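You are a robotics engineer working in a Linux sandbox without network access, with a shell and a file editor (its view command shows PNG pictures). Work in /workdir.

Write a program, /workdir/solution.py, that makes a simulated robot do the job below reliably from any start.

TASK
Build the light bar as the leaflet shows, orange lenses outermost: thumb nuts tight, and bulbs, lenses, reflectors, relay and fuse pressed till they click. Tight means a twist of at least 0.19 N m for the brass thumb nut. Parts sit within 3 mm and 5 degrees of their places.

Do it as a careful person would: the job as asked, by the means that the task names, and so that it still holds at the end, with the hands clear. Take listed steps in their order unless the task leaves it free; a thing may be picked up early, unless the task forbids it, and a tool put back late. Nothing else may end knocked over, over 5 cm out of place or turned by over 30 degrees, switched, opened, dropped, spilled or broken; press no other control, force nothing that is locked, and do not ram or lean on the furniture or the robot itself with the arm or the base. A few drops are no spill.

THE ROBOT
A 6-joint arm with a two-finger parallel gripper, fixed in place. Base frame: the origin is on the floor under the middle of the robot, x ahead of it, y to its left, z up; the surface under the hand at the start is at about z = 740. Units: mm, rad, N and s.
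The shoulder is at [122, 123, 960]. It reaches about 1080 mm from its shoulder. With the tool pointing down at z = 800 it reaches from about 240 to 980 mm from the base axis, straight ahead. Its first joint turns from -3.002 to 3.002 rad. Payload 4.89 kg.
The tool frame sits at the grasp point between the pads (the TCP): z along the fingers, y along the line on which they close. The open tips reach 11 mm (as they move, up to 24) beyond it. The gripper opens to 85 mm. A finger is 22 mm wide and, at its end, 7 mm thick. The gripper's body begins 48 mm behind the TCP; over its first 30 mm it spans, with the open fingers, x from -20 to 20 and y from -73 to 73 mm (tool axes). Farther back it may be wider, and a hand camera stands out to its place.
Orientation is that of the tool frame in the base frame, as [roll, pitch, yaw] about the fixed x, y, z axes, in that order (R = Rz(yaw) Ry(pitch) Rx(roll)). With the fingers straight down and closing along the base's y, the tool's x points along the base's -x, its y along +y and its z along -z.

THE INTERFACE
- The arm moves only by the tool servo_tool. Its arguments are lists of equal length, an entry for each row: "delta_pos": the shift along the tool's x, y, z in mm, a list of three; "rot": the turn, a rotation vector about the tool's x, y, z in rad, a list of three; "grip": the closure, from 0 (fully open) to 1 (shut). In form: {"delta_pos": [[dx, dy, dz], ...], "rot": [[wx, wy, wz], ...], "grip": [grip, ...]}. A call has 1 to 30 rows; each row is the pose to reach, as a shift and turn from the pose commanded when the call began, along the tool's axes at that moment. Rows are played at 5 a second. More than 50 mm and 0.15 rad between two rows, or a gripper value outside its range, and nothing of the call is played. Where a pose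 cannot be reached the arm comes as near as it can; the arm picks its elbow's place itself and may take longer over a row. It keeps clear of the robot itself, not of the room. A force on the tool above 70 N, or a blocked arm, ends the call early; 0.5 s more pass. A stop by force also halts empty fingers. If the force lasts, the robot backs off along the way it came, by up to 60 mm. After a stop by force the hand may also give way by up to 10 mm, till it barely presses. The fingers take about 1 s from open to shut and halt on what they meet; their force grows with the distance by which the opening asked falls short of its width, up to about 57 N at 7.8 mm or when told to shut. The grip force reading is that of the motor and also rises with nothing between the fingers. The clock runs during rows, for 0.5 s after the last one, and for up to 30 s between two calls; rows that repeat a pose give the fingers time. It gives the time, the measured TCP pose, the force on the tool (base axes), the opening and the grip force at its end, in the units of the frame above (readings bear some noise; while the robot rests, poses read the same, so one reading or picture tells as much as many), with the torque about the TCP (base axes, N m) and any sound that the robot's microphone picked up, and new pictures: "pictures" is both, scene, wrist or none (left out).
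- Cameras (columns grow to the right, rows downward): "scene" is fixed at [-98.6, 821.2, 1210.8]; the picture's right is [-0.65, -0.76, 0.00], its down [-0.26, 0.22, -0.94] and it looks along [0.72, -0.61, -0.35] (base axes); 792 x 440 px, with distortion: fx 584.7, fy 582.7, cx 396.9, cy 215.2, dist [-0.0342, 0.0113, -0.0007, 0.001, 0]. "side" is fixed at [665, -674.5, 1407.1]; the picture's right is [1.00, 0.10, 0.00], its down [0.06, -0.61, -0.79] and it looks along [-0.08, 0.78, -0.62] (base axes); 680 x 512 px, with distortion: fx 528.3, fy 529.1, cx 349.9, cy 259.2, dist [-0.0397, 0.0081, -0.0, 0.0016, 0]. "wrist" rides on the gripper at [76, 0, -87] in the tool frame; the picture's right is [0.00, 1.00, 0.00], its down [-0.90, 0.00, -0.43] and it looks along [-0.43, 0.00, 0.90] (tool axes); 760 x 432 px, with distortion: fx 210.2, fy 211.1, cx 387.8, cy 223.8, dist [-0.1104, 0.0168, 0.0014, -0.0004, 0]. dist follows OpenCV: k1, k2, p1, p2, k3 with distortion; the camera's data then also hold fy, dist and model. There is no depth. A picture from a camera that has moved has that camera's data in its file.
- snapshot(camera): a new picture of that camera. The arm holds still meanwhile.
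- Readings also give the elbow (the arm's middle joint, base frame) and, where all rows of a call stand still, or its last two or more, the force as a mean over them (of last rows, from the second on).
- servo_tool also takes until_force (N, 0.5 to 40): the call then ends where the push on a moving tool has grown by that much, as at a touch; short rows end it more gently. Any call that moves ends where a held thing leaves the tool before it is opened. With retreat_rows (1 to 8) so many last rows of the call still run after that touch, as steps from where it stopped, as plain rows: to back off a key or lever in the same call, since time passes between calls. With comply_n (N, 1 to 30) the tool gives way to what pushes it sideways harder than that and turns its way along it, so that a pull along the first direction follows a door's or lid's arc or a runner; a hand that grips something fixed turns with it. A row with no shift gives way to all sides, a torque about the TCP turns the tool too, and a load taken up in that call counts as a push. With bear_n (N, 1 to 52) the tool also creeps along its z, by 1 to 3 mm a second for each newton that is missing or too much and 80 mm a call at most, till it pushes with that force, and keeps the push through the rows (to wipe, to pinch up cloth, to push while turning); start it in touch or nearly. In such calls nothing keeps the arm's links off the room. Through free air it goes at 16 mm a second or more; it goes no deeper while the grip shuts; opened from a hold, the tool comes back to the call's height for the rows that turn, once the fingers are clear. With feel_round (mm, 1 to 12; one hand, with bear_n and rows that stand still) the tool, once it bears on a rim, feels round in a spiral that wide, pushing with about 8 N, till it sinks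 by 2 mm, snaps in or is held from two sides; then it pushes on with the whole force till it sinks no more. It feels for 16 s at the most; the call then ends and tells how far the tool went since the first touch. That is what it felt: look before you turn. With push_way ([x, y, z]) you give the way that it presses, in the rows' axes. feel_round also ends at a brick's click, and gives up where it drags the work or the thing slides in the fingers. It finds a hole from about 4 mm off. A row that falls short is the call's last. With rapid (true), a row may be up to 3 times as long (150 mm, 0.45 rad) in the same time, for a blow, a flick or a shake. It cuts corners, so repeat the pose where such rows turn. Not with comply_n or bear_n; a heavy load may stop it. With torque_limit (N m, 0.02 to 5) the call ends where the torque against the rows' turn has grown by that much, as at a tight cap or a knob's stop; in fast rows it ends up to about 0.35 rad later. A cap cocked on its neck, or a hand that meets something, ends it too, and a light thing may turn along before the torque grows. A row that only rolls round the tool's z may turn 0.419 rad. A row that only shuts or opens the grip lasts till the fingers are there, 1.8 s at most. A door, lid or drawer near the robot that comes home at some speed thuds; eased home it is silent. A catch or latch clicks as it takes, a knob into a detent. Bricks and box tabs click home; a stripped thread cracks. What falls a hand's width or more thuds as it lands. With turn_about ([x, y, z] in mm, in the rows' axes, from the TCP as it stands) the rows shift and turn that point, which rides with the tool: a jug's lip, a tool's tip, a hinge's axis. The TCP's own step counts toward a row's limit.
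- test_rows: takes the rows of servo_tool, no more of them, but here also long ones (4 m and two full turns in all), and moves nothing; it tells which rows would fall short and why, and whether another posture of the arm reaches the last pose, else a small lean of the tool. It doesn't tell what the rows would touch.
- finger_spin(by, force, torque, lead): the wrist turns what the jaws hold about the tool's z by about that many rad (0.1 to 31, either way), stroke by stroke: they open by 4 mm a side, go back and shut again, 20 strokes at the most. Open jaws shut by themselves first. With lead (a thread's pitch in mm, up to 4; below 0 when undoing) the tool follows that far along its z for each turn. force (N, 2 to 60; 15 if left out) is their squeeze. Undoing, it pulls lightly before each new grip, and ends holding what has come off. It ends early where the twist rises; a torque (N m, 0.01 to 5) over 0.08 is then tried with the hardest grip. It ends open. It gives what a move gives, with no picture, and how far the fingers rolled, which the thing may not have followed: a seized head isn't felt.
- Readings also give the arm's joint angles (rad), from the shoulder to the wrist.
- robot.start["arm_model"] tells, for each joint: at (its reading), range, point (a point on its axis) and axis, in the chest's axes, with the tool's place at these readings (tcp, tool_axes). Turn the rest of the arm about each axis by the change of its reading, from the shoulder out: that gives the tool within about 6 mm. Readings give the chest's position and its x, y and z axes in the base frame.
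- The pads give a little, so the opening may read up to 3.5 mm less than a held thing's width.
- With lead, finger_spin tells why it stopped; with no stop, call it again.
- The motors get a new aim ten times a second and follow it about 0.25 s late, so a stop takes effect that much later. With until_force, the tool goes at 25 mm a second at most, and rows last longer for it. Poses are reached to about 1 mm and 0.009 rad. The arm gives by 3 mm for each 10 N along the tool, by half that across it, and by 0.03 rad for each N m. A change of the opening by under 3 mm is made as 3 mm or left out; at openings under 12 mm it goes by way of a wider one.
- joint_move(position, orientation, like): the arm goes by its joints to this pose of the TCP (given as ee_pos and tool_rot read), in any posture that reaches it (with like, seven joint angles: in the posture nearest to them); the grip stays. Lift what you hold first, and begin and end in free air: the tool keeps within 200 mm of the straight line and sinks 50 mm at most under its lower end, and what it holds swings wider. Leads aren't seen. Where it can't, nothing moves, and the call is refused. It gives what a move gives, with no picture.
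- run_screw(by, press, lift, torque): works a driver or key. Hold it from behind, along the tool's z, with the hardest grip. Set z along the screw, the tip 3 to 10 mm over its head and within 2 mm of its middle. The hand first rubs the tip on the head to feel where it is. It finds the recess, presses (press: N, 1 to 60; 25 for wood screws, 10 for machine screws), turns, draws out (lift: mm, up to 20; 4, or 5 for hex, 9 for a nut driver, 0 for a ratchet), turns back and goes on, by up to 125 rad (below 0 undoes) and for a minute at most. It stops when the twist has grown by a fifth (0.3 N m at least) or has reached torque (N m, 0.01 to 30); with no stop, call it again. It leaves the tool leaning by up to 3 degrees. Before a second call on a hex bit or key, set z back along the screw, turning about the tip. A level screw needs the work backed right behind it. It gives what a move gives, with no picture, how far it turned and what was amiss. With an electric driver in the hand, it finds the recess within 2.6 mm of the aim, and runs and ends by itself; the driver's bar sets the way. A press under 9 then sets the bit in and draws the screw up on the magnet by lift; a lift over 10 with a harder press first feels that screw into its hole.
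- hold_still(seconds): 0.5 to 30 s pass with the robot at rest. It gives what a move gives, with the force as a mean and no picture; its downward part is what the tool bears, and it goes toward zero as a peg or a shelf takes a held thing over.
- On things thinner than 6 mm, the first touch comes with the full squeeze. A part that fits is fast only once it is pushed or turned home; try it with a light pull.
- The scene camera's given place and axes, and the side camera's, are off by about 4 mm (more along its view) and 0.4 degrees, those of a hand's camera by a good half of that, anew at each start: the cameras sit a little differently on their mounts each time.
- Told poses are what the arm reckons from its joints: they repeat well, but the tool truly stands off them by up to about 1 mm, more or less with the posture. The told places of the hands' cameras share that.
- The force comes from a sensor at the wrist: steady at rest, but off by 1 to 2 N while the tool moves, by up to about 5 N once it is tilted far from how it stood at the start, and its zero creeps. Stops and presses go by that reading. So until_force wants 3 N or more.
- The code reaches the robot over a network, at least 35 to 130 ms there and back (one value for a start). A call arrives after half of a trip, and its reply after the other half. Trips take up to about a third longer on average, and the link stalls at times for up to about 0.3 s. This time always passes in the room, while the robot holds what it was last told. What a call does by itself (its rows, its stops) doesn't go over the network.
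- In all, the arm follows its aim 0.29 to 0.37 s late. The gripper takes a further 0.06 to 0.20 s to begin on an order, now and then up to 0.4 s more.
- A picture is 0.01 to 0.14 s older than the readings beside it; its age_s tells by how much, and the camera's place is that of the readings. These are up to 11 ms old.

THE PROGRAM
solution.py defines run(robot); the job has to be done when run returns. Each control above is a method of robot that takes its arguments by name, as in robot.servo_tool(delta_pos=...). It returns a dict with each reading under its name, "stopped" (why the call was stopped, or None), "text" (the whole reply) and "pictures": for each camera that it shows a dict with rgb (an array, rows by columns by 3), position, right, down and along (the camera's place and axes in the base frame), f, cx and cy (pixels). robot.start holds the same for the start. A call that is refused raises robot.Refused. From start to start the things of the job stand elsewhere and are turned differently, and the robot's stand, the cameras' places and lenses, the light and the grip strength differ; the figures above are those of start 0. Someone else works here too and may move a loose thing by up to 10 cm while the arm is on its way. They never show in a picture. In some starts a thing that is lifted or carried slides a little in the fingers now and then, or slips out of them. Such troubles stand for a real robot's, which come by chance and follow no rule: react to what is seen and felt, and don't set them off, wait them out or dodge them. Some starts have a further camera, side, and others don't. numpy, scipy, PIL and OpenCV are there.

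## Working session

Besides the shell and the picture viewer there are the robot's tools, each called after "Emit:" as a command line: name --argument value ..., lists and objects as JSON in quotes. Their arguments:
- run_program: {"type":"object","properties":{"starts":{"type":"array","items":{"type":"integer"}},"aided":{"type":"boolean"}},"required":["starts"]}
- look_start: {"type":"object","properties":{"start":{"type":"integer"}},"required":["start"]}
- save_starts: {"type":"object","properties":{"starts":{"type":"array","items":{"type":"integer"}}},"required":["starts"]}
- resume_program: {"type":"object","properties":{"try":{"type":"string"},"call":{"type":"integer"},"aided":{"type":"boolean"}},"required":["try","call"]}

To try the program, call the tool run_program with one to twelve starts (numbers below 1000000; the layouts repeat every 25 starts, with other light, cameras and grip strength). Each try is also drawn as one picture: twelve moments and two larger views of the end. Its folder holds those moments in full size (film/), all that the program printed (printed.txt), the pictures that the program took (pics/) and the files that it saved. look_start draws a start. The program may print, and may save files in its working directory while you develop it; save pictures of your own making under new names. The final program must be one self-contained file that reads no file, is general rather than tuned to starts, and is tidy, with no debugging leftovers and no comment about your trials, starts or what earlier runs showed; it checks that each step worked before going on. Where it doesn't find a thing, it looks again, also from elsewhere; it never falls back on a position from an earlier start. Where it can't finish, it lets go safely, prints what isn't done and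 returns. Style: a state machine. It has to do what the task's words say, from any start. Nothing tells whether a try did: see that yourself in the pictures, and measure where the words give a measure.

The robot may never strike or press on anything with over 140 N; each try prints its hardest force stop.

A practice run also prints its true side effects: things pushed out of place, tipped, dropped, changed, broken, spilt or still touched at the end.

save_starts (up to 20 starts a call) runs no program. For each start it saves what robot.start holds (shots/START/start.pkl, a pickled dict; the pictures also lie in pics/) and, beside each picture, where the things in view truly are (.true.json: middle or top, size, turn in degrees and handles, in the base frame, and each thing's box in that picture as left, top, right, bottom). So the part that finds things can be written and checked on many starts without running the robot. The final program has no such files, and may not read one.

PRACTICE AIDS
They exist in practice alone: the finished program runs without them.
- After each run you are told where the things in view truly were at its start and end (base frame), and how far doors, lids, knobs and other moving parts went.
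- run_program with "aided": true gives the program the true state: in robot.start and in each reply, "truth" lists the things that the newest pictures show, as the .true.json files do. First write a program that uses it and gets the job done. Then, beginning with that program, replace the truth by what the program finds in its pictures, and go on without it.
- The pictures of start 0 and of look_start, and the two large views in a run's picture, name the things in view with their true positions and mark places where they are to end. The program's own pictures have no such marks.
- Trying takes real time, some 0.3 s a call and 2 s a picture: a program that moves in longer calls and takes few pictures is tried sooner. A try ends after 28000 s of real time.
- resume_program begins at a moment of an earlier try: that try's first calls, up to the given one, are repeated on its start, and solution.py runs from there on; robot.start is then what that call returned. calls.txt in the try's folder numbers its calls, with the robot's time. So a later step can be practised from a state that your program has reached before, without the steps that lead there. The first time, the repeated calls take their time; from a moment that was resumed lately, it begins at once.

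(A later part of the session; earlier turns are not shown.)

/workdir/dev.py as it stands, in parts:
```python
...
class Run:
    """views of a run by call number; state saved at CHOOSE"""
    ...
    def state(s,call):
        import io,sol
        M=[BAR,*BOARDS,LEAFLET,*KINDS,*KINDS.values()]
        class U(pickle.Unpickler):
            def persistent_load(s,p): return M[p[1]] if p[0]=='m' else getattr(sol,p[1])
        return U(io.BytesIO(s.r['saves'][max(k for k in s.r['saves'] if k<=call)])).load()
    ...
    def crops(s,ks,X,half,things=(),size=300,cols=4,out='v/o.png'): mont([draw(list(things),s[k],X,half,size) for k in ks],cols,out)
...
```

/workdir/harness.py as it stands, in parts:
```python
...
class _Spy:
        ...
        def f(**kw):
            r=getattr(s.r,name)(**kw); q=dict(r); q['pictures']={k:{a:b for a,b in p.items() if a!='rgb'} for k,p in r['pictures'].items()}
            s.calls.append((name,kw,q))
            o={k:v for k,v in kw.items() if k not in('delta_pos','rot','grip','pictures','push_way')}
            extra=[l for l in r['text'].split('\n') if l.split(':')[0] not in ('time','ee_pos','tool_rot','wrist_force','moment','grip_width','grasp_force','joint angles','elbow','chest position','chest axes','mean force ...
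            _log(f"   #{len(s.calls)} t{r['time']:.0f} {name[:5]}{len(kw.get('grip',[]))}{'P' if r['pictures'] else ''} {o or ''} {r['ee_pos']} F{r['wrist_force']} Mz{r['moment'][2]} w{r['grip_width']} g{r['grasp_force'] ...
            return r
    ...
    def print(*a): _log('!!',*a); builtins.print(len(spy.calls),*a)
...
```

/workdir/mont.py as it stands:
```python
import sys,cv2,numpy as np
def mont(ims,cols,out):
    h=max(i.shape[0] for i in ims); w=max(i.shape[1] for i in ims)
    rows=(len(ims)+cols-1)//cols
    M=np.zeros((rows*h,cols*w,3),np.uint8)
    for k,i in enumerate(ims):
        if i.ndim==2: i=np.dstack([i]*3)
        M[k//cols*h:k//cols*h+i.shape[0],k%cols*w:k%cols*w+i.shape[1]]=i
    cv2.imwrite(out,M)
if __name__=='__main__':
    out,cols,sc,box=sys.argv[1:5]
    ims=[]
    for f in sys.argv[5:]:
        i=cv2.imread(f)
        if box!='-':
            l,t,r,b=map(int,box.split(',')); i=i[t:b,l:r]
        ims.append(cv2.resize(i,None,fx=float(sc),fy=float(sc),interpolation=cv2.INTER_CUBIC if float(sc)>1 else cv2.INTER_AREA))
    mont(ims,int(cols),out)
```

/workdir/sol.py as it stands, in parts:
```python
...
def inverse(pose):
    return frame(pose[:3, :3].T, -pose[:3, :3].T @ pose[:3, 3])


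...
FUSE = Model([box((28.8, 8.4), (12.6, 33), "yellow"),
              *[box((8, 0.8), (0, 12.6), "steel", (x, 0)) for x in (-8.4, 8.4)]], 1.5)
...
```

Emit:
run_program --starts '[57,157,107,85,65,112,3,9,61,69,151,122]' --aided true

```text
start 57: the program ran to its end; ended at 167 s after 70 calls; force stops 0; side effects: none; picture: runs/044_start57/film.png
truly, at the start (base frame, mm): white light bar middle [736.0, 172.0, 760.0], turned -89.0 degrees; black gasket middle [825.0, 515.0, 759.0], turned -90.0 degrees; grey lamp back middle [740.0, 515.0, 756.0], turned -90.0 degrees; black gasket middle [825.0, -185.0, 759.0], turned -90.0 degrees; grey lamp back middle [740.0, -185.0, 757.0], turned -90.0 degrees; brass thumb nut middle [594.0, 571.0, 758.0], turned -145.0 degrees; led bulb middle [545.0, 608.0, 756.0], turned -12.0 degrees; brass thumb nut middle [593.0, 527.0, 758.0], turned -90.0 degrees; led bulb middle [502.0, 526.0, 747.0], turned 170.0 degrees; orange lens middle [659.0, 588.0, 763.0], turned -90.0 degrees; red lens middle [659.0, 515.0, 763.0], turned -90.0 degrees; round reflector middle [659.0, 442.0, 754.0], turned -90.0 degrees; blue relay middle [585.0, 447.0, 768.0], turned -90.0 degrees; brass thumb nut middle [772.0, -307.0, 752.0], turned -7.0 degrees; led bulb middle [488.0, -161.0, 747.0], turned 9.0 degrees; brass thumb nut middle [593.0, -173.0, 758.0], turned -90.0 degrees
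truly, at the end (base frame, mm): white light bar middle [736.0, 172.0, 760.0], turned -89.0 degrees; black gasket middle [825.0, 515.0, 759.0], turned -90.0 degrees; grey lamp back middle [740.0, 515.0, 757.0], turned -90.0 degrees; black gasket middle [825.0, -185.0, 759.0], turned -90.0 degrees; grey lamp back middle [740.0, -185.0, 757.0], turned -90.0 degrees; brass thumb nut middle [594.0, 571.0, 758.0], turned -145.0 degrees; led bulb middle [545.0, 610.0, 756.0], turned 77.0 degrees; brass thumb nut middle [593.0, 527.0, 758.0], turned -90.0 degrees; led bulb middle [502.0, 526.0, 747.0], turned 170.0 degrees; orange lens middle [659.0, 588.0, 763.0], turned -90.0 degrees; red lens middle [659.0, 515.0, 763.0], turned -90.0 degrees; round reflector middle [659.0, 442.0, 754.0], turned -90.0 degrees; blue relay middle [766.0, 173.0, 775.0], turned -89.0 degrees; brass thumb nut middle [772.0, -307.0, 752.0], turned -7.0 degrees; led bulb middle [488.0, -161.0, 747.0], turned 9.0 degrees; brass thumb nut middle [593.0, -173.0, 758.0], turned -90.0 degrees
70 The light bar is built.
done 2/2 calls 70 real 291

start 157: the program ran to its end; ended at 171 s after 69 calls; force stops 0; side effects: none; picture: runs/044_start157/film.png
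truly, at the start (base frame, mm): white light bar middle [736.0, 172.0, 760.0], turned -89.0 degrees; black gasket middle [825.0, 515.0, 759.0], turned -90.0 degrees; grey lamp back middle [740.0, 515.0, 756.0], turned -90.0 degrees; black gasket middle [825.0, -185.0, 759.0], turned -90.0 degrees; grey lamp back middle [740.0, -185.0, 757.0], turned -90.0 degrees; brass thumb nut middle [594.0, 571.0, 758.0], turned -145.0 degrees; led bulb middle [545.0, 608.0, 756.0], turned -12.0 degrees; brass thumb nut middle [593.0, 527.0, 758.0], turned -90.0 degrees; led bulb middle [502.0, 526.0, 747.0], turned 170.0 degrees; orange lens middle [659.0, 588.0, 763.0], turned -90.0 degrees; red lens middle [659.0, 515.0, 763.0], turned -90.0 degrees; round reflector middle [659.0, 442.0, 754.0], turned -90.0 degrees; blue relay middle [585.0, 447.0, 768.0], turned -90.0 degrees; brass thumb nut middle [772.0, -307.0, 752.0], turned -7.0 degrees; led bulb middle [488.0, -161.0, 747.0], turned 9.0 degrees; brass thumb nut middle [593.0, -173.0, 758.0], turned -90.0 degrees
truly, at the end (base frame, mm): white light bar middle [736.0, 172.0, 760.0], turned -89.0 degrees; black gasket middle [825.0, 515.0, 759.0], turned -90.0 degrees; grey lamp back middle [740.0, 515.0, 757.0], turned -90.0 degrees; black gasket middle [825.0, -185.0, 759.0], turned -90.0 degrees; grey lamp back middle [740.0, -185.0, 757.0], turned -90.0 degrees; brass thumb nut middle [594.0, 571.0, 758.0], turned -145.0 degrees; led bulb middle [545.0, 606.0, 756.0], turned -102.0 degrees; brass thumb nut middle [593.0, 527.0, 758.0], turned -90.0 degrees; led bulb middle [502.0, 526.0, 747.0], turned 170.0 degrees; orange lens middle [659.0, 588.0, 763.0], turned -90.0 degrees; red lens middle [659.0,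 515.0, 763.0], turned -90.0 degrees; round reflector middle [659.0, 442.0, 754.0], turned -90.0 degrees; blue relay middle [766.0, 172.0, 775.0], turned -89.0 degrees; brass thumb nut middle [772.0, -307.0, 752.0], turned -7.0 degrees; led bulb middle [488.0, -161.0, 747.0], turned 9.0 degrees; brass thumb nut middle [593.0, -173.0, 758.0], turned -90.0 degrees
69 The light bar is built.
done 2/2 calls 69 real 313

start 107: the program ran to its end; ended at 187 s after 70 calls; force stops 0; side effects: none; picture: runs/044_start107/film.png
truly, at the start (base frame, mm): white light bar middle [736.0, 172.0, 760.0], turned -89.0 degrees; black gasket middle [825.0, 515.0, 759.0], turned -90.0 degrees; grey lamp back middle [740.0, 515.0, 756.0], turned -90.0 degrees; black gasket middle [825.0, -185.0, 759.0], turned -90.0 degrees; grey lamp back middle [740.0, -185.0, 757.0], turned -90.0 degrees; brass thumb nut middle [594.0, 571.0, 758.0], turned -145.0 degrees; led bulb middle [545.0, 608.0, 756.0], turned -13.0 degrees; brass thumb nut middle [593.0, 527.0, 758.0], turned -90.0 degrees; led bulb middle [502.0, 526.0, 747.0], turned 170.0 degrees; orange lens middle [659.0, 588.0, 763.0], turned -90.0 degrees; red lens middle [659.0, 515.0, 763.0], turned -90.0 degrees; round reflector middle [659.0, 442.0, 754.0], turned -90.0 degrees; blue relay middle [585.0, 447.0, 768.0], turned -90.0 degrees; brass thumb nut middle [772.0, -307.0, 752.0], turned -7.0 degrees; led bulb middle [488.0, -162.0, 747.0], turned 9.0 degrees; brass thumb nut middle [593.0, -173.0, 758.0], turned -90.0 degrees
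truly, at the end (base frame, mm): white light bar middle [736.0, 172.0, 760.0], turned -89.0 degrees; black gasket middle [825.0, 515.0, 759.0], turned -90.0 degrees; grey lamp back middle [740.0, 515.0, 757.0], turned -90.0 degrees; black gasket middle [825.0, -185.0, 759.0], turned -90.0 degrees; grey lamp back middle [740.0, -185.0, 757.0], turned -90.0 degrees; brass thumb nut middle [594.0, 571.0, 758.0], turned -145.0 degrees; led bulb middle [545.0, 606.0, 756.0], turned -102.0 degrees; brass thumb nut middle [593.0, 527.0, 758.0], turned -90.0 degrees; led bulb middle [502.0, 526.0, 747.0], turned 170.0 degrees; orange lens middle [659.0, 588.0, 763.0], turned -90.0 degrees; red lens middle [659.0, 515.0, 763.0], turned -90.0 degrees; round reflector middle [659.0, 442.0, 754.0], turned -90.0 degrees; blue relay middle [766.0, 173.0, 775.0], turned -89.0 degrees; brass thumb nut middle [772.0, -307.0, 752.0], turned -7.0 degrees; led bulb middle [488.0, -162.0, 747.0], turned 9.0 degrees; brass thumb nut middle [593.0, -173.0, 758.0], turned -90.0 degrees
70 The light bar is built.
done 2/2 calls 70 real 349

start 85: the program ran to its end; ended at 220 s after 83 calls; force stops 0; side effects: none; picture: runs/044_start85/film.png
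truly, at the start (base frame, mm): white light bar middle [775.0, 315.0, 760.0], turned -90.0 degrees; black gasket middle [867.0, 674.0, 759.0], turned -90.0 degrees; grey lamp back middle [782.0, 675.0, 756.0], turned -90.0 degrees; black gasket middle [875.0, -35.0, 759.0], turned -90.0 degrees; grey lamp back middle [790.0, -35.0, 757.0], turned -90.0 degrees; brass thumb nut middle [622.0, 768.0, 758.0], turned 16.0 degrees; led bulb middle [579.0, 684.0, 756.0], turned -15.0 degrees; brass thumb nut middle [635.0, 688.0, 758.0], turned -90.0 degrees; led bulb middle [574.0, 603.0, 756.0], turned -74.0 degrees; orange lens middle [701.0, 748.0, 763.0], turned -90.0 degrees; red lens middle [701.0, 675.0, 763.0], turned -90.0 degrees; round reflector middle [700.0, 602.0, 754.0], turned -90.0 degrees; blue relay middle [626.0, 608.0, 768.0], turned -90.0 degrees; brass thumb nut middle [571.0, -15.0, 750.0], turned 90.0 degrees; led bulb middle [602.0, 41.0, 756.0], turned 76.0 degrees; brass thumb nut middle [643.0, -23.0, 758.0], turned -90.0 degrees
truly, at the end (base frame, mm): white light bar middle [775.0, 315.0, 760.0], turned -90.0 degrees; black gasket middle [867.0, 674.0, 759.0], turned -90.0 degrees; grey lamp back middle [782.0, 675.0, 757.0], turned -90.0 degrees; black gasket middle [875.0, -35.0, 759.0], turned -90.0 degrees; grey lamp back middle [790.0, -35.0, 757.0], turned -90.0 degrees; brass thumb nut middle [622.0, 768.0, 758.0], turned 16.0 degrees; led bulb middle [578.0, 682.0, 756.0], turned -114.0 degrees; brass thumb nut middle [635.0, 688.0, 758.0], turned -90.0 degrees; led bulb middle [576.0, 603.0, 756.0], turned 15.0 degrees; orange lens middle [701.0, 748.0, 763.0], turned -90.0 degrees; red lens middle [701.0, 675.0, 763.0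], turned -90.0 degrees; round reflector middle [700.0, 602.0, 754.0], turned -90.0 degrees; blue relay middle [805.0, 316.0, 775.0], turned -90.0 degrees; brass thumb nut middle [571.0, -15.0, 750.0], turned 90.0 degrees; led bulb middle [600.0, 41.0, 756.0], turned 159.0 degrees; brass thumb nut middle [643.0, -23.0, 758.0], turned -90.0 degrees
83 The light bar is built.
done 2/2 calls 83 real 391

start 65: the program ran to its end; ended at 217 s after 80 calls; force stops 0; side effects: none; picture: runs/044_start65/film.png
truly, at the start (base frame, mm): white light bar middle [659.0, 265.0, 760.0], turned -91.0 degrees; black gasket middle [784.0, 622.0, 759.0], turned -89.0 degrees; grey lamp back middle [699.0, 620.0, 756.0], turned -89.0 degrees; black gasket middle [781.0, -93.0, 759.0], turned -93.0 degrees; grey lamp back middle [696.0, -88.0, 757.0], turned -93.0 degrees; brass thumb nut middle [550.0, 690.0, 758.0], turned -89.0 degrees; led bulb middle [540.0, 483.0, 747.0], turned 44.0 degrees; brass thumb nut middle [551.0, 628.0, 758.0], turned -89.0 degrees; led bulb middle [514.0, 699.0, 756.0], turned -85.0 degrees; orange lens middle [616.0, 691.0, 763.0], turned -89.0 degrees; red lens middle [618.0, 618.0, 763.0], turned -89.0 degrees; round reflector middle [620.0, 545.0, 754.0], turned -89.0 degrees; blue relay middle [497.0, 568.0, 763.0], turned 151.0 degrees; brass thumb nut middle [463.0, -178.0, 752.0], turned 13.0 degrees; led bulb middle [718.0, -205.0, 747.0], turned -36.0 degrees; brass thumb nut middle [609.0, -20.0, 758.0], turned -28.0 degrees
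truly, at the end (base frame, mm): white light bar middle [659.0, 265.0, 760.0], turned -91.0 degrees; black gasket middle [784.0, 622.0, 759.0], turned -89.0 degrees; grey lamp back middle [699.0, 620.0, 757.0], turned -89.0 degrees; black gasket middle [781.0, -93.0, 759.0], turned -93.0 degrees; grey lamp back middle [696.0, -88.0, 757.0], turned -93.0 degrees; brass thumb nut middle [550.0, 690.0, 758.0], turned -89.0 degrees; led bulb middle [540.0, 483.0, 747.0], turned 44.0 degrees; brass thumb nut middle [551.0, 628.0, 758.0], turned -89.0 degrees; led bulb middle [515.0, 698.0, 756.0], turned -23.0 degrees; orange lens middle [616.0, 691.0, 763.0], turned -89.0 degrees; red lens middle [618.0, 618.0, 763.0], turned -89.0 degrees; round reflector middle [620.0, 545.0, 754.0], turned -89.0 degrees; blue relay middle [689.0, 264.0, 775.0], turned -91.0 degrees; brass thumb nut middle [463.0, -178.0, 752.0], turned 13.0 degrees; led bulb middle [718.0, -205.0, 747.0], turned -36.0 degrees; brass thumb nut middle [609.0, -20.0, 758.0], turned -28.0 degrees
80 The light bar is built.
done 2/2 calls 80 real 359

start 112: the program ran to its end; ended at 232 s after 91 calls; force stops 0; side effects: none; picture: runs/044_start112/film.png
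truly, at the start (base frame, mm): white light bar middle [687.0, 203.0, 760.0], turned -120.0 degrees; black gasket middle [825.0, 556.0, 759.0], turned -91.0 degrees; grey lamp back middle [740.0, 557.0, 756.0], turned -91.0 degrees; black gasket middle [825.0, -135.0, 759.0], turned -90.0 degrees; grey lamp back middle [740.0, -135.0, 757.0], turned -90.0 degrees; brass thumb nut middle [568.0, 657.0, 758.0], turned 66.0 degrees; led bulb middle [512.0, 507.0, 747.0], turned 165.0 degrees; brass thumb nut middle [593.0, 571.0, 758.0], turned -91.0 degrees; led bulb middle [554.0, 522.0, 756.0], turned -179.0 degrees; orange lens middle [660.0, 631.0, 763.0], turned -91.0 degrees; red lens middle [659.0, 558.0, 763.0], turned -91.0 degrees; round reflector middle [661.0, 497.0, 754.0], turned 90.0 degrees; blue relay middle [538.0, 471.0, 763.0], turned -179.0 degrees; brass thumb nut middle [628.0, -70.0, 758.0], turned -165.0 degrees; led bulb middle [610.0, -162.0, 756.0], turned 131.0 degrees; brass thumb nut middle [600.0, -309.0, 749.0], turned 149.0 degrees
truly, at the end (base frame, mm): white light bar middle [687.0, 203.0, 760.0], turned -120.0 degrees; black gasket middle [825.0, 556.0, 759.0], turned -91.0 degrees; grey lamp back middle [740.0, 557.0, 757.0], turned -91.0 degrees; black gasket middle [825.0, -135.0, 759.0], turned -90.0 degrees; grey lamp back middle [740.0, -135.0, 757.0], turned -90.0 degrees; brass thumb nut middle [568.0, 657.0, 758.0], turned 66.0 degrees; led bulb middle [512.0, 507.0, 747.0], turned 165.0 degrees; brass thumb nut middle [593.0, 571.0, 758.0], turned -91.0 degrees; led bulb middle [554.0, 523.0, 756.0], turned 94.0 degrees; orange lens middle [660.0, 631.0, 763.0], turned -91.0 degrees; red lens middle [659.0,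 558.0, 763.0], turned -91.0 degrees; round reflector middle [661.0, 497.0, 754.0], turned 90.0 degrees; blue relay middle [713.0, 188.0, 775.0], turned -120.0 degrees; brass thumb nut middle [628.0, -70.0, 758.0], turned -165.0 degrees; led bulb middle [610.0, -162.0, 756.0], turned 131.0 degrees; brass thumb nut middle [600.0, -309.0, 749.0], turned 149.0 degrees
91 The light bar is built.
done 2/2 calls 91 real 388

start 3: the program ran to its end; ended at 193 s after 70 calls; force stops 0; side effects: none; picture: runs/044_start3/film.png
truly, at the start (base frame, mm): white light bar middle [778.0, 206.0, 760.0], turned -82.0 degrees; black gasket middle [825.0, 565.0, 759.0], turned -90.0 degrees; grey lamp back middle [740.0, 565.0, 756.0], turned -90.0 degrees; black gasket middle [825.0, -135.0, 759.0], turned -90.0 degrees; grey lamp back middle [740.0, -135.0, 757.0], turned -90.0 degrees; brass thumb nut middle [559.0, 651.0, 758.0], turned 38.0 degrees; led bulb middle [517.0, 549.0, 750.0], turned -150.0 degrees; brass thumb nut middle [593.0, 577.0, 758.0], turned -90.0 degrees; led bulb middle [499.0, 529.0, 747.0], turned -41.0 degrees; orange lens middle [659.0, 638.0, 763.0], turned -90.0 degrees; red lens middle [659.0, 565.0, 763.0], turned -90.0 degrees; round reflector middle [659.0, 492.0, 754.0], turned -90.0 degrees; blue relay middle [580.0, 451.0, 759.0], turned -79.0 degrees; brass thumb nut middle [756.0, -255.0, 752.0], turned -176.0 degrees; led bulb middle [625.0, -86.0, 756.0], turned -129.0 degrees; brass thumb nut middle [593.0, -168.0, 758.0], turned 123.0 degrees
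truly, at the end (base frame, mm): white light bar middle [778.0, 206.0, 760.0], turned -82.0 degrees; black gasket middle [825.0, 565.0, 759.0], turned -90.0 degrees; grey lamp back middle [740.0, 565.0, 757.0], turned -90.0 degrees; black gasket middle [825.0, -135.0, 759.0], turned -90.0 degrees; grey lamp back middle [740.0, -135.0, 757.0], turned -90.0 degrees; brass thumb nut middle [559.0, 651.0, 758.0], turned 38.0 degrees; led bulb middle [517.0, 549.0, 750.0], turned -150.0 degrees; brass thumb nut middle [593.0, 577.0, 758.0], turned -90.0 degrees; led bulb middle [499.0, 529.0, 747.0], turned -41.0 degrees; orange lens middle [659.0, 638.0, 763.0], turned -90.0 degrees; red lens middle [659.0, 565.0, 763.0], turned -90.0 degrees; round reflector middle [659.0, 492.0, 754.0], turned -90.0 degrees; blue relay middle [808.0, 210.0, 775.0], turned -82.0 degrees; brass thumb nut middle [756.0, -255.0, 752.0], turned -176.0 degrees; led bulb middle [625.0, -86.0, 756.0], turned -129.0 degrees; brass thumb nut middle [593.0, -168.0, 758.0], turned 123.0 degrees
70 The light bar is built.
done 2/2 calls 70 real 329

start 9: the program ran to its end; ended at 230 s after 98 calls; force stops 0; side effects: none; picture: runs/044_start9/film.png
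truly, at the start (base frame, mm): white light bar middle [792.0, 211.0, 760.0], turned -96.0 degrees; black gasket middle [925.0, 565.0, 759.0], turned -90.0 degrees; grey lamp back middle [840.0, 565.0, 757.0], turned -90.0 degrees; black gasket middle [925.0, -135.0, 759.0], turned -90.0 degrees; grey lamp back middle [840.0, -135.0, 756.0], turned -90.0 degrees; brass thumb nut middle [643.0, 652.0, 758.0], turned 4.0 degrees; led bulb middle [617.0, 539.0, 747.0], turned 157.0 degrees; brass thumb nut middle [704.0, 582.0, 758.0], turned -37.0 degrees; led bulb middle [648.0, 583.0, 756.0], turned 91.0 degrees; orange lens middle [714.0, 676.0, 761.0], turned 61.0 degrees; red lens middle [776.0, 569.0, 763.0], turned 1.0 degrees; round reflector middle [759.0, 492.0, 754.0], turned -90.0 degrees; blue relay middle [649.0, 441.0, 758.0], turned -115.0 degrees; brass thumb nut middle [693.0, -61.0, 758.0], turned -90.0 degrees; led bulb middle [669.0, -189.0, 756.0], turned -25.0 degrees; brass thumb nut middle [738.0, -187.0, 758.0], turned 155.0 degrees
truly, at the end (base frame, mm): white light bar middle [792.0, 211.0, 760.0], turned -96.0 degrees; black gasket middle [925.0, 565.0, 759.0], turned -90.0 degrees; grey lamp back middle [840.0, 565.0, 757.0], turned -90.0 degrees; black gasket middle [925.0, -135.0, 759.0], turned -90.0 degrees; grey lamp back middle [840.0, -135.0, 757.0], turned -90.0 degrees; brass thumb nut middle [643.0, 652.0, 758.0], turned 4.0 degrees; led bulb middle [617.0, 539.0, 747.0], turned 157.0 degrees; brass thumb nut middle [704.0, 582.0, 758.0], turned -37.0 degrees; led bulb middle [648.0, 583.0, 756.0], turned 91.0 degrees; orange lens middle [714.0, 676.0, 761.0], turned 61.0 degrees; red lens middle [776.0, 569.0, 763.0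], turned 1.0 degrees; round reflector middle [759.0, 492.0, 754.0], turned -90.0 degrees; blue relay middle [822.0, 208.0, 775.0], turned -96.0 degrees; brass thumb nut middle [693.0, -61.0, 758.0], turned -90.0 degrees; led bulb middle [669.0, -189.0, 756.0], turned -25.0 degrees; brass thumb nut middle [738.0, -187.0, 758.0], turned 155.0 degrees
98 The light bar is built.
done 2/2 calls 98 real 378

start 61: the program ran to its end; ended at 205 s after 77 calls; force stops 0; side effects: none; picture: runs/044_start61/film.png
truly, at the start (base frame, mm): white light bar middle [755.0, 270.0, 760.0], turned -96.0 degrees; black gasket middle [825.0, 615.0, 759.0], turned -90.0 degrees; grey lamp back middle [740.0, 615.0, 756.0], turned -90.0 degrees; black gasket middle [823.0, -82.0, 759.0], turned -89.0 degrees; grey lamp back middle [738.0, -83.0, 756.0], turned -89.0 degrees; brass thumb nut middle [566.0, 686.0, 758.0], turned -151.0 degrees; led bulb middle [510.0, 716.0, 747.0], turned -158.0 degrees; brass thumb nut middle [593.0, 627.0, 758.0], turned -90.0 degrees; led bulb middle [551.0, 596.0, 763.0], turned -90.0 degrees; orange lens middle [659.0, 688.0, 763.0], turned -90.0 degrees; red lens middle [659.0, 615.0, 763.0], turned -90.0 degrees; round reflector middle [659.0, 542.0, 754.0], turned -90.0 degrees; blue relay middle [536.0, 542.0, 763.0], turned -173.0 degrees; brass thumb nut middle [540.0, -80.0, 758.0], turned -45.0 degrees; led bulb middle [539.0, -11.0, 756.0], turned 14.0 degrees; brass thumb nut middle [535.0, -173.0, 758.0], turned 163.0 degrees
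truly, at the end (base frame, mm): white light bar middle [755.0, 270.0, 760.0], turned -96.0 degrees; black gasket middle [825.0, 615.0, 759.0], turned -90.0 degrees; grey lamp back middle [740.0, 615.0, 757.0], turned -90.0 degrees; black gasket middle [823.0, -82.0, 759.0], turned -89.0 degrees; grey lamp back middle [738.0, -83.0, 757.0], turned -89.0 degrees; brass thumb nut middle [566.0, 686.0, 758.0], turned -151.0 degrees; led bulb middle [510.0, 716.0, 747.0], turned -158.0 degrees; brass thumb nut middle [593.0, 627.0, 758.0], turned -90.0 degrees; led bulb middle [551.0, 596.0, 763.0], turned -90.0 degrees; orange lens middle [659.0, 688.0, 763.0], turned -90.0 degrees; red lens middle [659.0, 615.0, 763.0], turned -90.0 degrees; round reflector middle [659.0, 542.0, 754.0], turned -90.0 degrees; blue relay middle [784.0, 266.0, 775.0], turned -96.0 degrees; brass thumb nut middle [540.0, -80.0, 758.0], turned -45.0 degrees; led bulb middle [541.0, -12.0, 756.0], turned -38.0 degrees; brass thumb nut middle [535.0, -173.0, 758.0], turned 163.0 degrees
77 The light bar is built.
done 2/2 calls 77 real 316

start 69: the program ran to its end; ended at 197 s after 81 calls; force stops 0; side effects: none; picture: runs/044_start69/film.png
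truly, at the start (base frame, mm): white light bar middle [650.0, 205.0, 760.0], turned -90.0 degrees; black gasket middle [776.0, 559.0, 759.0], turned -91.0 degrees; grey lamp back middle [691.0, 560.0, 756.0], turned -91.0 degrees; black gasket middle [775.0, -135.0, 759.0], turned -90.0 degrees; grey lamp back middle [690.0, -135.0, 757.0], turned -90.0 degrees; brass thumb nut middle [548.0, 661.0, 758.0], turned 176.0 degrees; led bulb middle [487.0, 525.0, 756.0], turned 19.0 degrees; brass thumb nut middle [555.0, 549.0, 758.0], turned 55.0 degrees; led bulb middle [473.0, 644.0, 750.0], turned 152.0 degrees; orange lens middle [601.0, 648.0, 763.0], turned -79.0 degrees; red lens middle [610.0, 561.0, 763.0], turned -91.0 degrees; round reflector middle [582.0, 487.0, 754.0], turned 151.0 degrees; blue relay middle [482.0, 476.0, 763.0], turned -167.0 degrees; brass thumb nut middle [544.0, -110.0, 758.0], turned -139.0 degrees; led bulb middle [463.0, -72.0, 747.0], turned 179.0 degrees; brass thumb nut middle [553.0, -258.0, 749.0], turned -54.0 degrees
truly, at the end (base frame, mm): white light bar middle [650.0, 205.0, 760.0], turned -90.0 degrees; black gasket middle [776.0, 559.0, 759.0], turned -91.0 degrees; grey lamp back middle [691.0, 560.0, 757.0], turned -91.0 degrees; black gasket middle [775.0, -135.0, 759.0], turned -90.0 degrees; grey lamp back middle [690.0, -135.0, 757.0], turned -90.0 degrees; brass thumb nut middle [548.0, 661.0, 758.0], turned 176.0 degrees; led bulb middle [487.0, 525.0, 756.0], turned 19.0 degrees; brass thumb nut middle [555.0, 549.0, 758.0], turned 55.0 degrees; led bulb middle [473.0, 644.0, 750.0], turned 152.0 degrees; orange lens middle [601.0, 648.0, 763.0], turned -79.0 degrees; red lens middle [610.0, 561.0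, 763.0], turned -91.0 degrees; round reflector middle [582.0, 487.0, 754.0], turned 151.0 degrees; blue relay middle [680.0, 205.0, 775.0], turned -90.0 degrees; brass thumb nut middle [544.0, -110.0, 758.0], turned -139.0 degrees; led bulb middle [463.0, -70.0, 747.0], turned 175.0 degrees; brass thumb nut middle [553.0, -258.0, 749.0], turned -54.0 degrees
81 The light bar is built.
done 2/2 calls 81 real 305

start 151: the program ran to its end; ended at 580 s after 222 calls; force stops 0; side effects: none; picture: runs/044_start151/film.png
truly, at the start (base frame, mm): white light bar middle [830.0, 211.0, 760.0], turned -90.0 degrees; black gasket middle [927.0, 580.0, 759.0], turned -86.0 degrees; grey lamp back middle [842.0, 574.0, 756.0], turned -86.0 degrees; black gasket middle [925.0, -135.0, 759.0], turned -90.0 degrees; grey lamp back middle [837.0, -185.0, 757.0], turned -94.0 degrees; brass thumb nut middle [705.0, 609.0, 758.0], turned -2.0 degrees; led bulb middle [643.0, 509.0, 756.0], turned 57.0 degrees; brass thumb nut middle [701.0, 549.0, 758.0], turned 121.0 degrees; led bulb middle [658.0, 564.0, 756.0], turned -11.0 degrees; orange lens middle [762.0, 659.0, 763.0], turned -135.0 degrees; red lens middle [762.0, 569.0, 763.0], turned -86.0 degrees; round reflector middle [766.0, 496.0, 754.0], turned -86.0 degrees; blue relay middle [650.0, 458.0, 763.0], turned -96.0 degrees; brass thumb nut middle [588.0, -42.0, 749.0], turned -94.0 degrees; led bulb middle [670.0, -100.0, 756.0], turned 148.0 degrees; brass thumb nut middle [614.0, -250.0, 752.0], turned -2.0 degrees
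truly, at the end (base frame, mm): white light bar middle [830.0, 211.0, 760.0], turned -90.0 degrees; black gasket middle [927.0, 580.0, 759.0], turned -86.0 degrees; grey lamp back middle [842.0, 574.0, 756.0], turned -86.0 degrees; black gasket middle [925.0, -135.0, 759.0], turned -90.0 degrees; grey lamp back middle [837.0, -185.0, 757.0], turned -94.0 degrees; brass thumb nut middle [705.0, 609.0, 758.0], turned -2.0 degrees; led bulb middle [645.0, 508.0, 756.0], turned -34.0 degrees; brass thumb nut middle [701.0, 549.0, 758.0], turned 121.0 degrees; led bulb middle [658.0, 565.0, 756.0], turned 76.0 degrees; orange lens middle [762.0, 659.0, 763.0], turned -135.0 degrees; red lens middle [762.0, 569.0, 763.0], turned -86.0 degrees; round reflector middle [766.0, 496.0, 754.0], turned -86.0 degrees; blue relay middle [860.0, 210.0, 775.0], turned -90.0 degrees; brass thumb nut middle [588.0, -42.0, 749.0], turned -94.0 degrees; led bulb middle [670.0, -100.0, 756.0], turned 148.0 degrees; brass thumb nut middle [614.0, -250.0, 752.0], turned -2.0 degrees
78 fuse: stopped in row 22: the held thing left the tool
86 fuse: no grip reaches the part
132 fuse: no grip reaches the part
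178 fuse: no grip reaches the part
222 Not done: fuse
done 1/2 calls 222 real 835

start 122: the program ran to its end; ended at 199 s after 83 calls; force stops 0; side effects: none; picture: runs/044_start122/film.png
truly, at the start (base frame, mm): white light bar middle [648.0, 277.0, 760.0], turned 91.0 degrees; black gasket middle [775.0, 615.0, 759.0], turned -90.0 degrees; grey lamp back middle [690.0, 615.0, 756.0], turned -90.0 degrees; black gasket middle [775.0, -85.0, 759.0], turned -90.0 degrees; grey lamp back middle [690.0, -85.0, 756.0], turned -90.0 degrees; brass thumb nut middle [690.0, 724.0, 750.0], turned 0.0 degrees; led bulb middle [787.0, 731.0, 747.0], turned 101.0 degrees; brass thumb nut middle [543.0, 627.0, 758.0], turned -90.0 degrees; led bulb middle [465.0, 601.0, 747.0], turned -137.0 degrees; orange lens middle [609.0, 688.0, 763.0], turned -90.0 degrees; red lens middle [593.0, 605.0, 763.0], turned -96.0 degrees; round reflector middle [609.0, 542.0, 754.0], turned -90.0 degrees; blue relay middle [480.0, 520.0, 763.0], turned -143.0 degrees; brass thumb nut middle [553.0, -72.0, 758.0], turned 68.0 degrees; led bulb middle [495.0, -132.0, 756.0], turned -160.0 degrees; brass thumb nut middle [496.0, -17.0, 758.0], turned 115.0 degrees
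truly, at the end (base frame, mm): white light bar middle [648.0, 277.0, 760.0], turned 91.0 degrees; black gasket middle [775.0, 615.0, 759.0], turned -90.0 degrees; grey lamp back middle [690.0, 615.0, 757.0], turned -90.0 degrees; black gasket middle [775.0, -85.0, 759.0], turned -90.0 degrees; grey lamp back middle [690.0, -85.0, 757.0], turned -90.0 degrees; brass thumb nut middle [690.0, 724.0, 750.0], turned 0.0 degrees; led bulb middle [787.0, 731.0, 747.0], turned 101.0 degrees; brass thumb nut middle [543.0, 627.0, 758.0], turned -90.0 degrees; led bulb middle [465.0, 601.0, 747.0], turned -137.0 degrees; orange lens middle [609.0, 688.0, 763.0], turned -90.0 degrees; red lens middle [593.0, 605.0, 763.0], turned -96.0 degrees; round reflector middle [609.0, 542.0, 754.0], turned -90.0 degrees; blue relay middle [618.0, 276.0, 775.0], turned -89.0 degrees; brass thumb nut middle [553.0, -72.0, 758.0], turned 68.0 degrees; led bulb middle [494.0, -130.0, 756.0], turned 111.0 degrees; brass thumb nut middle [496.0, -17.0, 758.0], turned 115.0 degrees
83 The light bar is built.
done 2/2 calls 83 real 318
```

```bash
cd /workdir; grep -h "^   print" runs/044_start{57,157,107,85,65,3,9}/log.txt | sed 's/array(//g; s/, dtype=float32)//g; s/  */ /g' | cut -c1-190; awk '/^[A-Z]/{on=($0~/fuse/)} on' runs/044_start151/log.txt | grep -v "^   like" | sed 's/ Mz[^ ]*//; s/stopped in row/stop/; s/: the force.*//' | cut -c1-150 | awk 'NR<=42'
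```

```text
 print [(0.91, True, [72., 28.]), (0.85, True, [133., 79.]), (0.83, False, [161., 93.]), (0.62, True, [112., 36.])] [0. 1. 0.01] [-0. -0.01 1. ] 1.17
 print [(0.85, True, [ 76., 134.]), (0.85, True, [31., 84.]), (0.77, True, [ 41., 118.])] turned [-0. -1. 0.01] [-0.02 0.01 1. ] 1.17
 print [(-0.92, False, [32., 33.]), (-0.91, False, [90., 74.]), (-0.89, False, [81., 75.]), (-0.65, False, [37., 53.])] [-1. 0. -0.05] [ 0.05 -0.02 -1. ] 0.24
 print [(0.95, False, [ 99., 160.]), (0.84, True, [113., 159.]), (0.75, True, [39., 75.]), (0.85, False, [60., 60.])] turned [-0.01 -0.99 0.13] [0.15 0.13 0.98] 0.55
 print [(0.88, True, [ 85., 153.]), (0.81, True, [34., 97.]), (0.8, True, [ 53., 145.])] turned [ 0. 1. -0.01] [-0.03 0.01 1. ] 1.17
 print [(0.9, True, [34., 80.]), (0.87, True, [ 99., 167.]), (0.83, False, [ 92., 164.]), (0.59, True, [ 53., 140.])] turned [-0.02 1. 0.01] [-0. -0.01 1. ] 0.98
 print [(0.83, True, [154., 84.]), (0.86, True, [85., 32.]), (0.81, True, [133., 45.])] [-0. 1. -0.] [-0.02 0. 1. ] 1.10
 print [(0.99, True, [128., 68.]), (0.93, False, [143., 93.]), (0.89, False, [119., 55.]), (0.9, True, [86., 35.])] [0.01 1. 0.01] [-0.06 -0.01 1. ] 1.02
 print [(0.84, True, [125., 67.]), (0.85, True, [79., 26.]), (0.81, True, [126., 43.])] [ 0. 1. -0.01] [-0.02 0.01 1. ] 1.16
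 print [(-0.28, True, [88., 88.]), (0.15, True, [57., 44.]), (-0.19, True, [62., 58.]), (-0.53, True, [76., 67.])] [-0. -0. 1.] [ 0.75 -0.66 -0. ] 0.88
 print [(0.3, True, [53., 23.]), (-0.55, True, [64., 65.]), (-0.11, True, [66., 57.])] [ 0.01 -0.01 1. ] [ 0.76 -0.65 -0.01] 1.02
 print [(-0.35, True, [47., 43.]), (-0.19, True, [52., 49.]), (0.35, True, [70., 49.]), (-0.38, True, [87., 84.])] [-0.08 0.45 -0.89] [0.98 0.18 0.01] 1.04
 print [(-0.39, True, [45., 45.]), (0.03, True, [72., 68.]), (-0.57, True, [70., 68.])] [-0.09 0.46 -0.88] [ 0.98 0.2 -0. ] 1.05
 print [(-0.99, True, [31., 32.]), (-0.85, True, [42., 15.]), (-0.84, True, [50., 34.]), (-0.78, True, [27., 14.])] [-0.44 -0.9 -0.04] [-0. 0.04 -1. ] 0.80
 print [(-0.9, True, [34., 34.]), (-0.92, True, [67., 41.]), (-0.86, True, [38., 51.])] [-0.42 -0.91 0.01] [-0.01 -0. -1. ] 0.86
 print [(-0.03, False, [58., 54.]), (-0.06, False, [45., 43.]), (0.41, True, [56., 31.])] [0.02 0. 1. ] [-1. -0. 0.02] 1.08
INSPECT fuse @57 real288
   #58 t152 servo16P  [869.2, -5.2, 841.2] F[0.3, -0.1, -0.6] w85.1 g0.0  
   #59 t154 servo4P  [795.1, -62.9, 839.6] F[0.6, -0.1, -0.5] w85.1 g0.0  
   #60 t156 servo4P  [858.2, -132.6, 839.8] F[0.2, -0.2, -0.5] w85.1 g0.0  
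   part [771.13 -61.15 753.79] z[-0.93 -0.36 -0.  ] 1.35 move 2.1 final=False skew 0 lean 7,7 w28.8 open45 tip[ 0.   -1.76 23.03]
PICK fuse @60 real297
   #61 t159 servo7P  [767.7, -62.1, 838.8] F[0.2, -0.5, -0.2] w45.2 g0.0  
   #62 t162 servo14 {'until_force': 5.0} [767.8, -62.2, 775.8] F[-0.3, 0.1, 0.3] w45.2 g0.1  
   #63 t164 servo1  [767.8, -62.2, 776.0] F[-0.2, -0.3, 0.8] w29.3 g57.8  
SET_DOWN fuse @63 real304
   #64 t166 servo8 {'until_force': 40} [767.7, -62.1, 815.4] F[-0.2, -0.4, -0.5] w29.3 g58.2  
   #65 t170 servo14P  [668.1, 93.9, 775.5] F[0.1, -0.5, -0.4] w29.3 g57.9  
   held 1.16 d[ 0.05 -0.13  0.07] r[-0.01 -1.63  0.02] at[671.42  94.27 753.43]
   #66 t171 servo1 {'until_force': 5.0} [669.2, 94.3, 770.3] F[0.0, -0.4, 0.0] w29.3 g57.6  
   #67 t173 servo5 {'until_force': 3} [669.5, 94.5, 767.0] F[-0.2, -0.1, 2.0] w29.3 g57.3  
   #68 t174 servo1  [669.4, 94.4, 766.1] F[0.0, -0.3, 0.4] w38.0 g0.0  
   #69 t175 servo3  [668.9, 94.3, 790.8] F[-0.3, 0.0, -0.3] w38.0 g0.1  
INSPECT fuse @69 real315
   #70 t176 servo3  [669.1, 94.2, 839.1] F[-0.6, -0.4, -0.2] w38.0 g0.1  
   #71 t179 servo7P  [780.5, 123.5, 839.8] F[0.3, -0.8, -0.3] w85.1 g0.0  
   #72 t180 servo4P  [694.0, 86.9, 839.0] F[1.0, -0.1, -0.1] w85.1 g0.1  
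   #73 t182 servo4P  [737.4, 2.8, 839.2] F[0.4, -0.2, -0.3] w85.1 g0.0  
   part [672.1   94.36 745.18] z[-0.99 -0.17 -0.  ] 1.35 move 4.8 final=True skew 0 lean 45,-45 w28.8 open45 tip[-0.    4.54 18.85]
PICK fuse @73 real322
   #74 t188 servo22P  [653.4, 91.7, 837.7] F[1.1, -1.4, -0.1] w45.2 g0.0  
   #75 t192 servo16 {'until_force': 5.0} [653.8, 91.1, 766.8] F[1.2, -1.2, 0.3] w45.2 g0.0  
   #76 t193 servo1  [653.7, 91.1, 766.8] F[1.3, -1.3, 0.5] w29.3 g57.9  
ALIGN fuse @76 real329
   #77 t194 servo3 {'until_force': 40} [653.3, 91.2, 776.7] F[1.1, -1.1, -0.6] w29.3 g57.8  
   #78 t200 servo23P  [778.1, 210.9, 813.5] F[0.7, -1.3, 0.0] w0.0 g33.5 stop 22: the held thing left the tool; the command 
!! fuse: stop 22: the held thing left the tool
RECOVER fuse @78 real336
   #79 t201 servo1  [778.0, 211.0, 813.5] F[0.8, -1.2, 0.0] w38.0 g0.1  
INSPECT fuse @79 real338
   #80 t202 servo2  [777.8, 211.2, 837.5] F[1.2, -1.1, -0.2] w38.0 g0.1  
   #81 t204 servo8P  [821.5, 320.8, 840.1] F[0.3, -0.9, -1.0] w84.7 g0.1  
   #82 t206 servo4P  [816.6, 226.8, 840.1] F[0.1, -0.2, -0.8] w84.7 g0.2  
   #83 t207 servo4P  [909.6, 230.6, 839.8] F[0.3, -0.5, -0.4] w84.7 g0.0  
INSPECT fuse @83 real344
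   #84 t210 servo5P  [890.6, 324.4, 840.4] F[0.7, -1.0, -0.9] w84.7 g0.0  
   #85 t211 servo4P  [844.6, 243.2, 839.9] F[0.9, -0.2, -0.8] w84.7 g0.0  
   #86 t213 servo4P  [928.0, 202.3, 839.3] F[0.2, -0.5, -0.1] w84.7 g0.1  
```

```bash
cd /workdir && cat > t37.py <<'E'
from dev import *
R=Run('044_start151'); b,jobs=R.state(83)[:2]; f=[t for t in b.loose if t.model is FUSE][0]
print(inverse(b.bar.pose)@f.pose,f.likeness)
R.crops([81,82,83,84,85,86],f.middle,50,[f],400,3)
E
OMP_NUM_THREADS=1 python t37.py
```

```text
[[ -0.92   0.39  -0.   -25.24]
 [  0.39   0.92  -0.    -9.32]
 [  0.    -0.    -1.    47.1 ]
 [  0.     0.     0.     1.  ]] 0.8639973290073488
```

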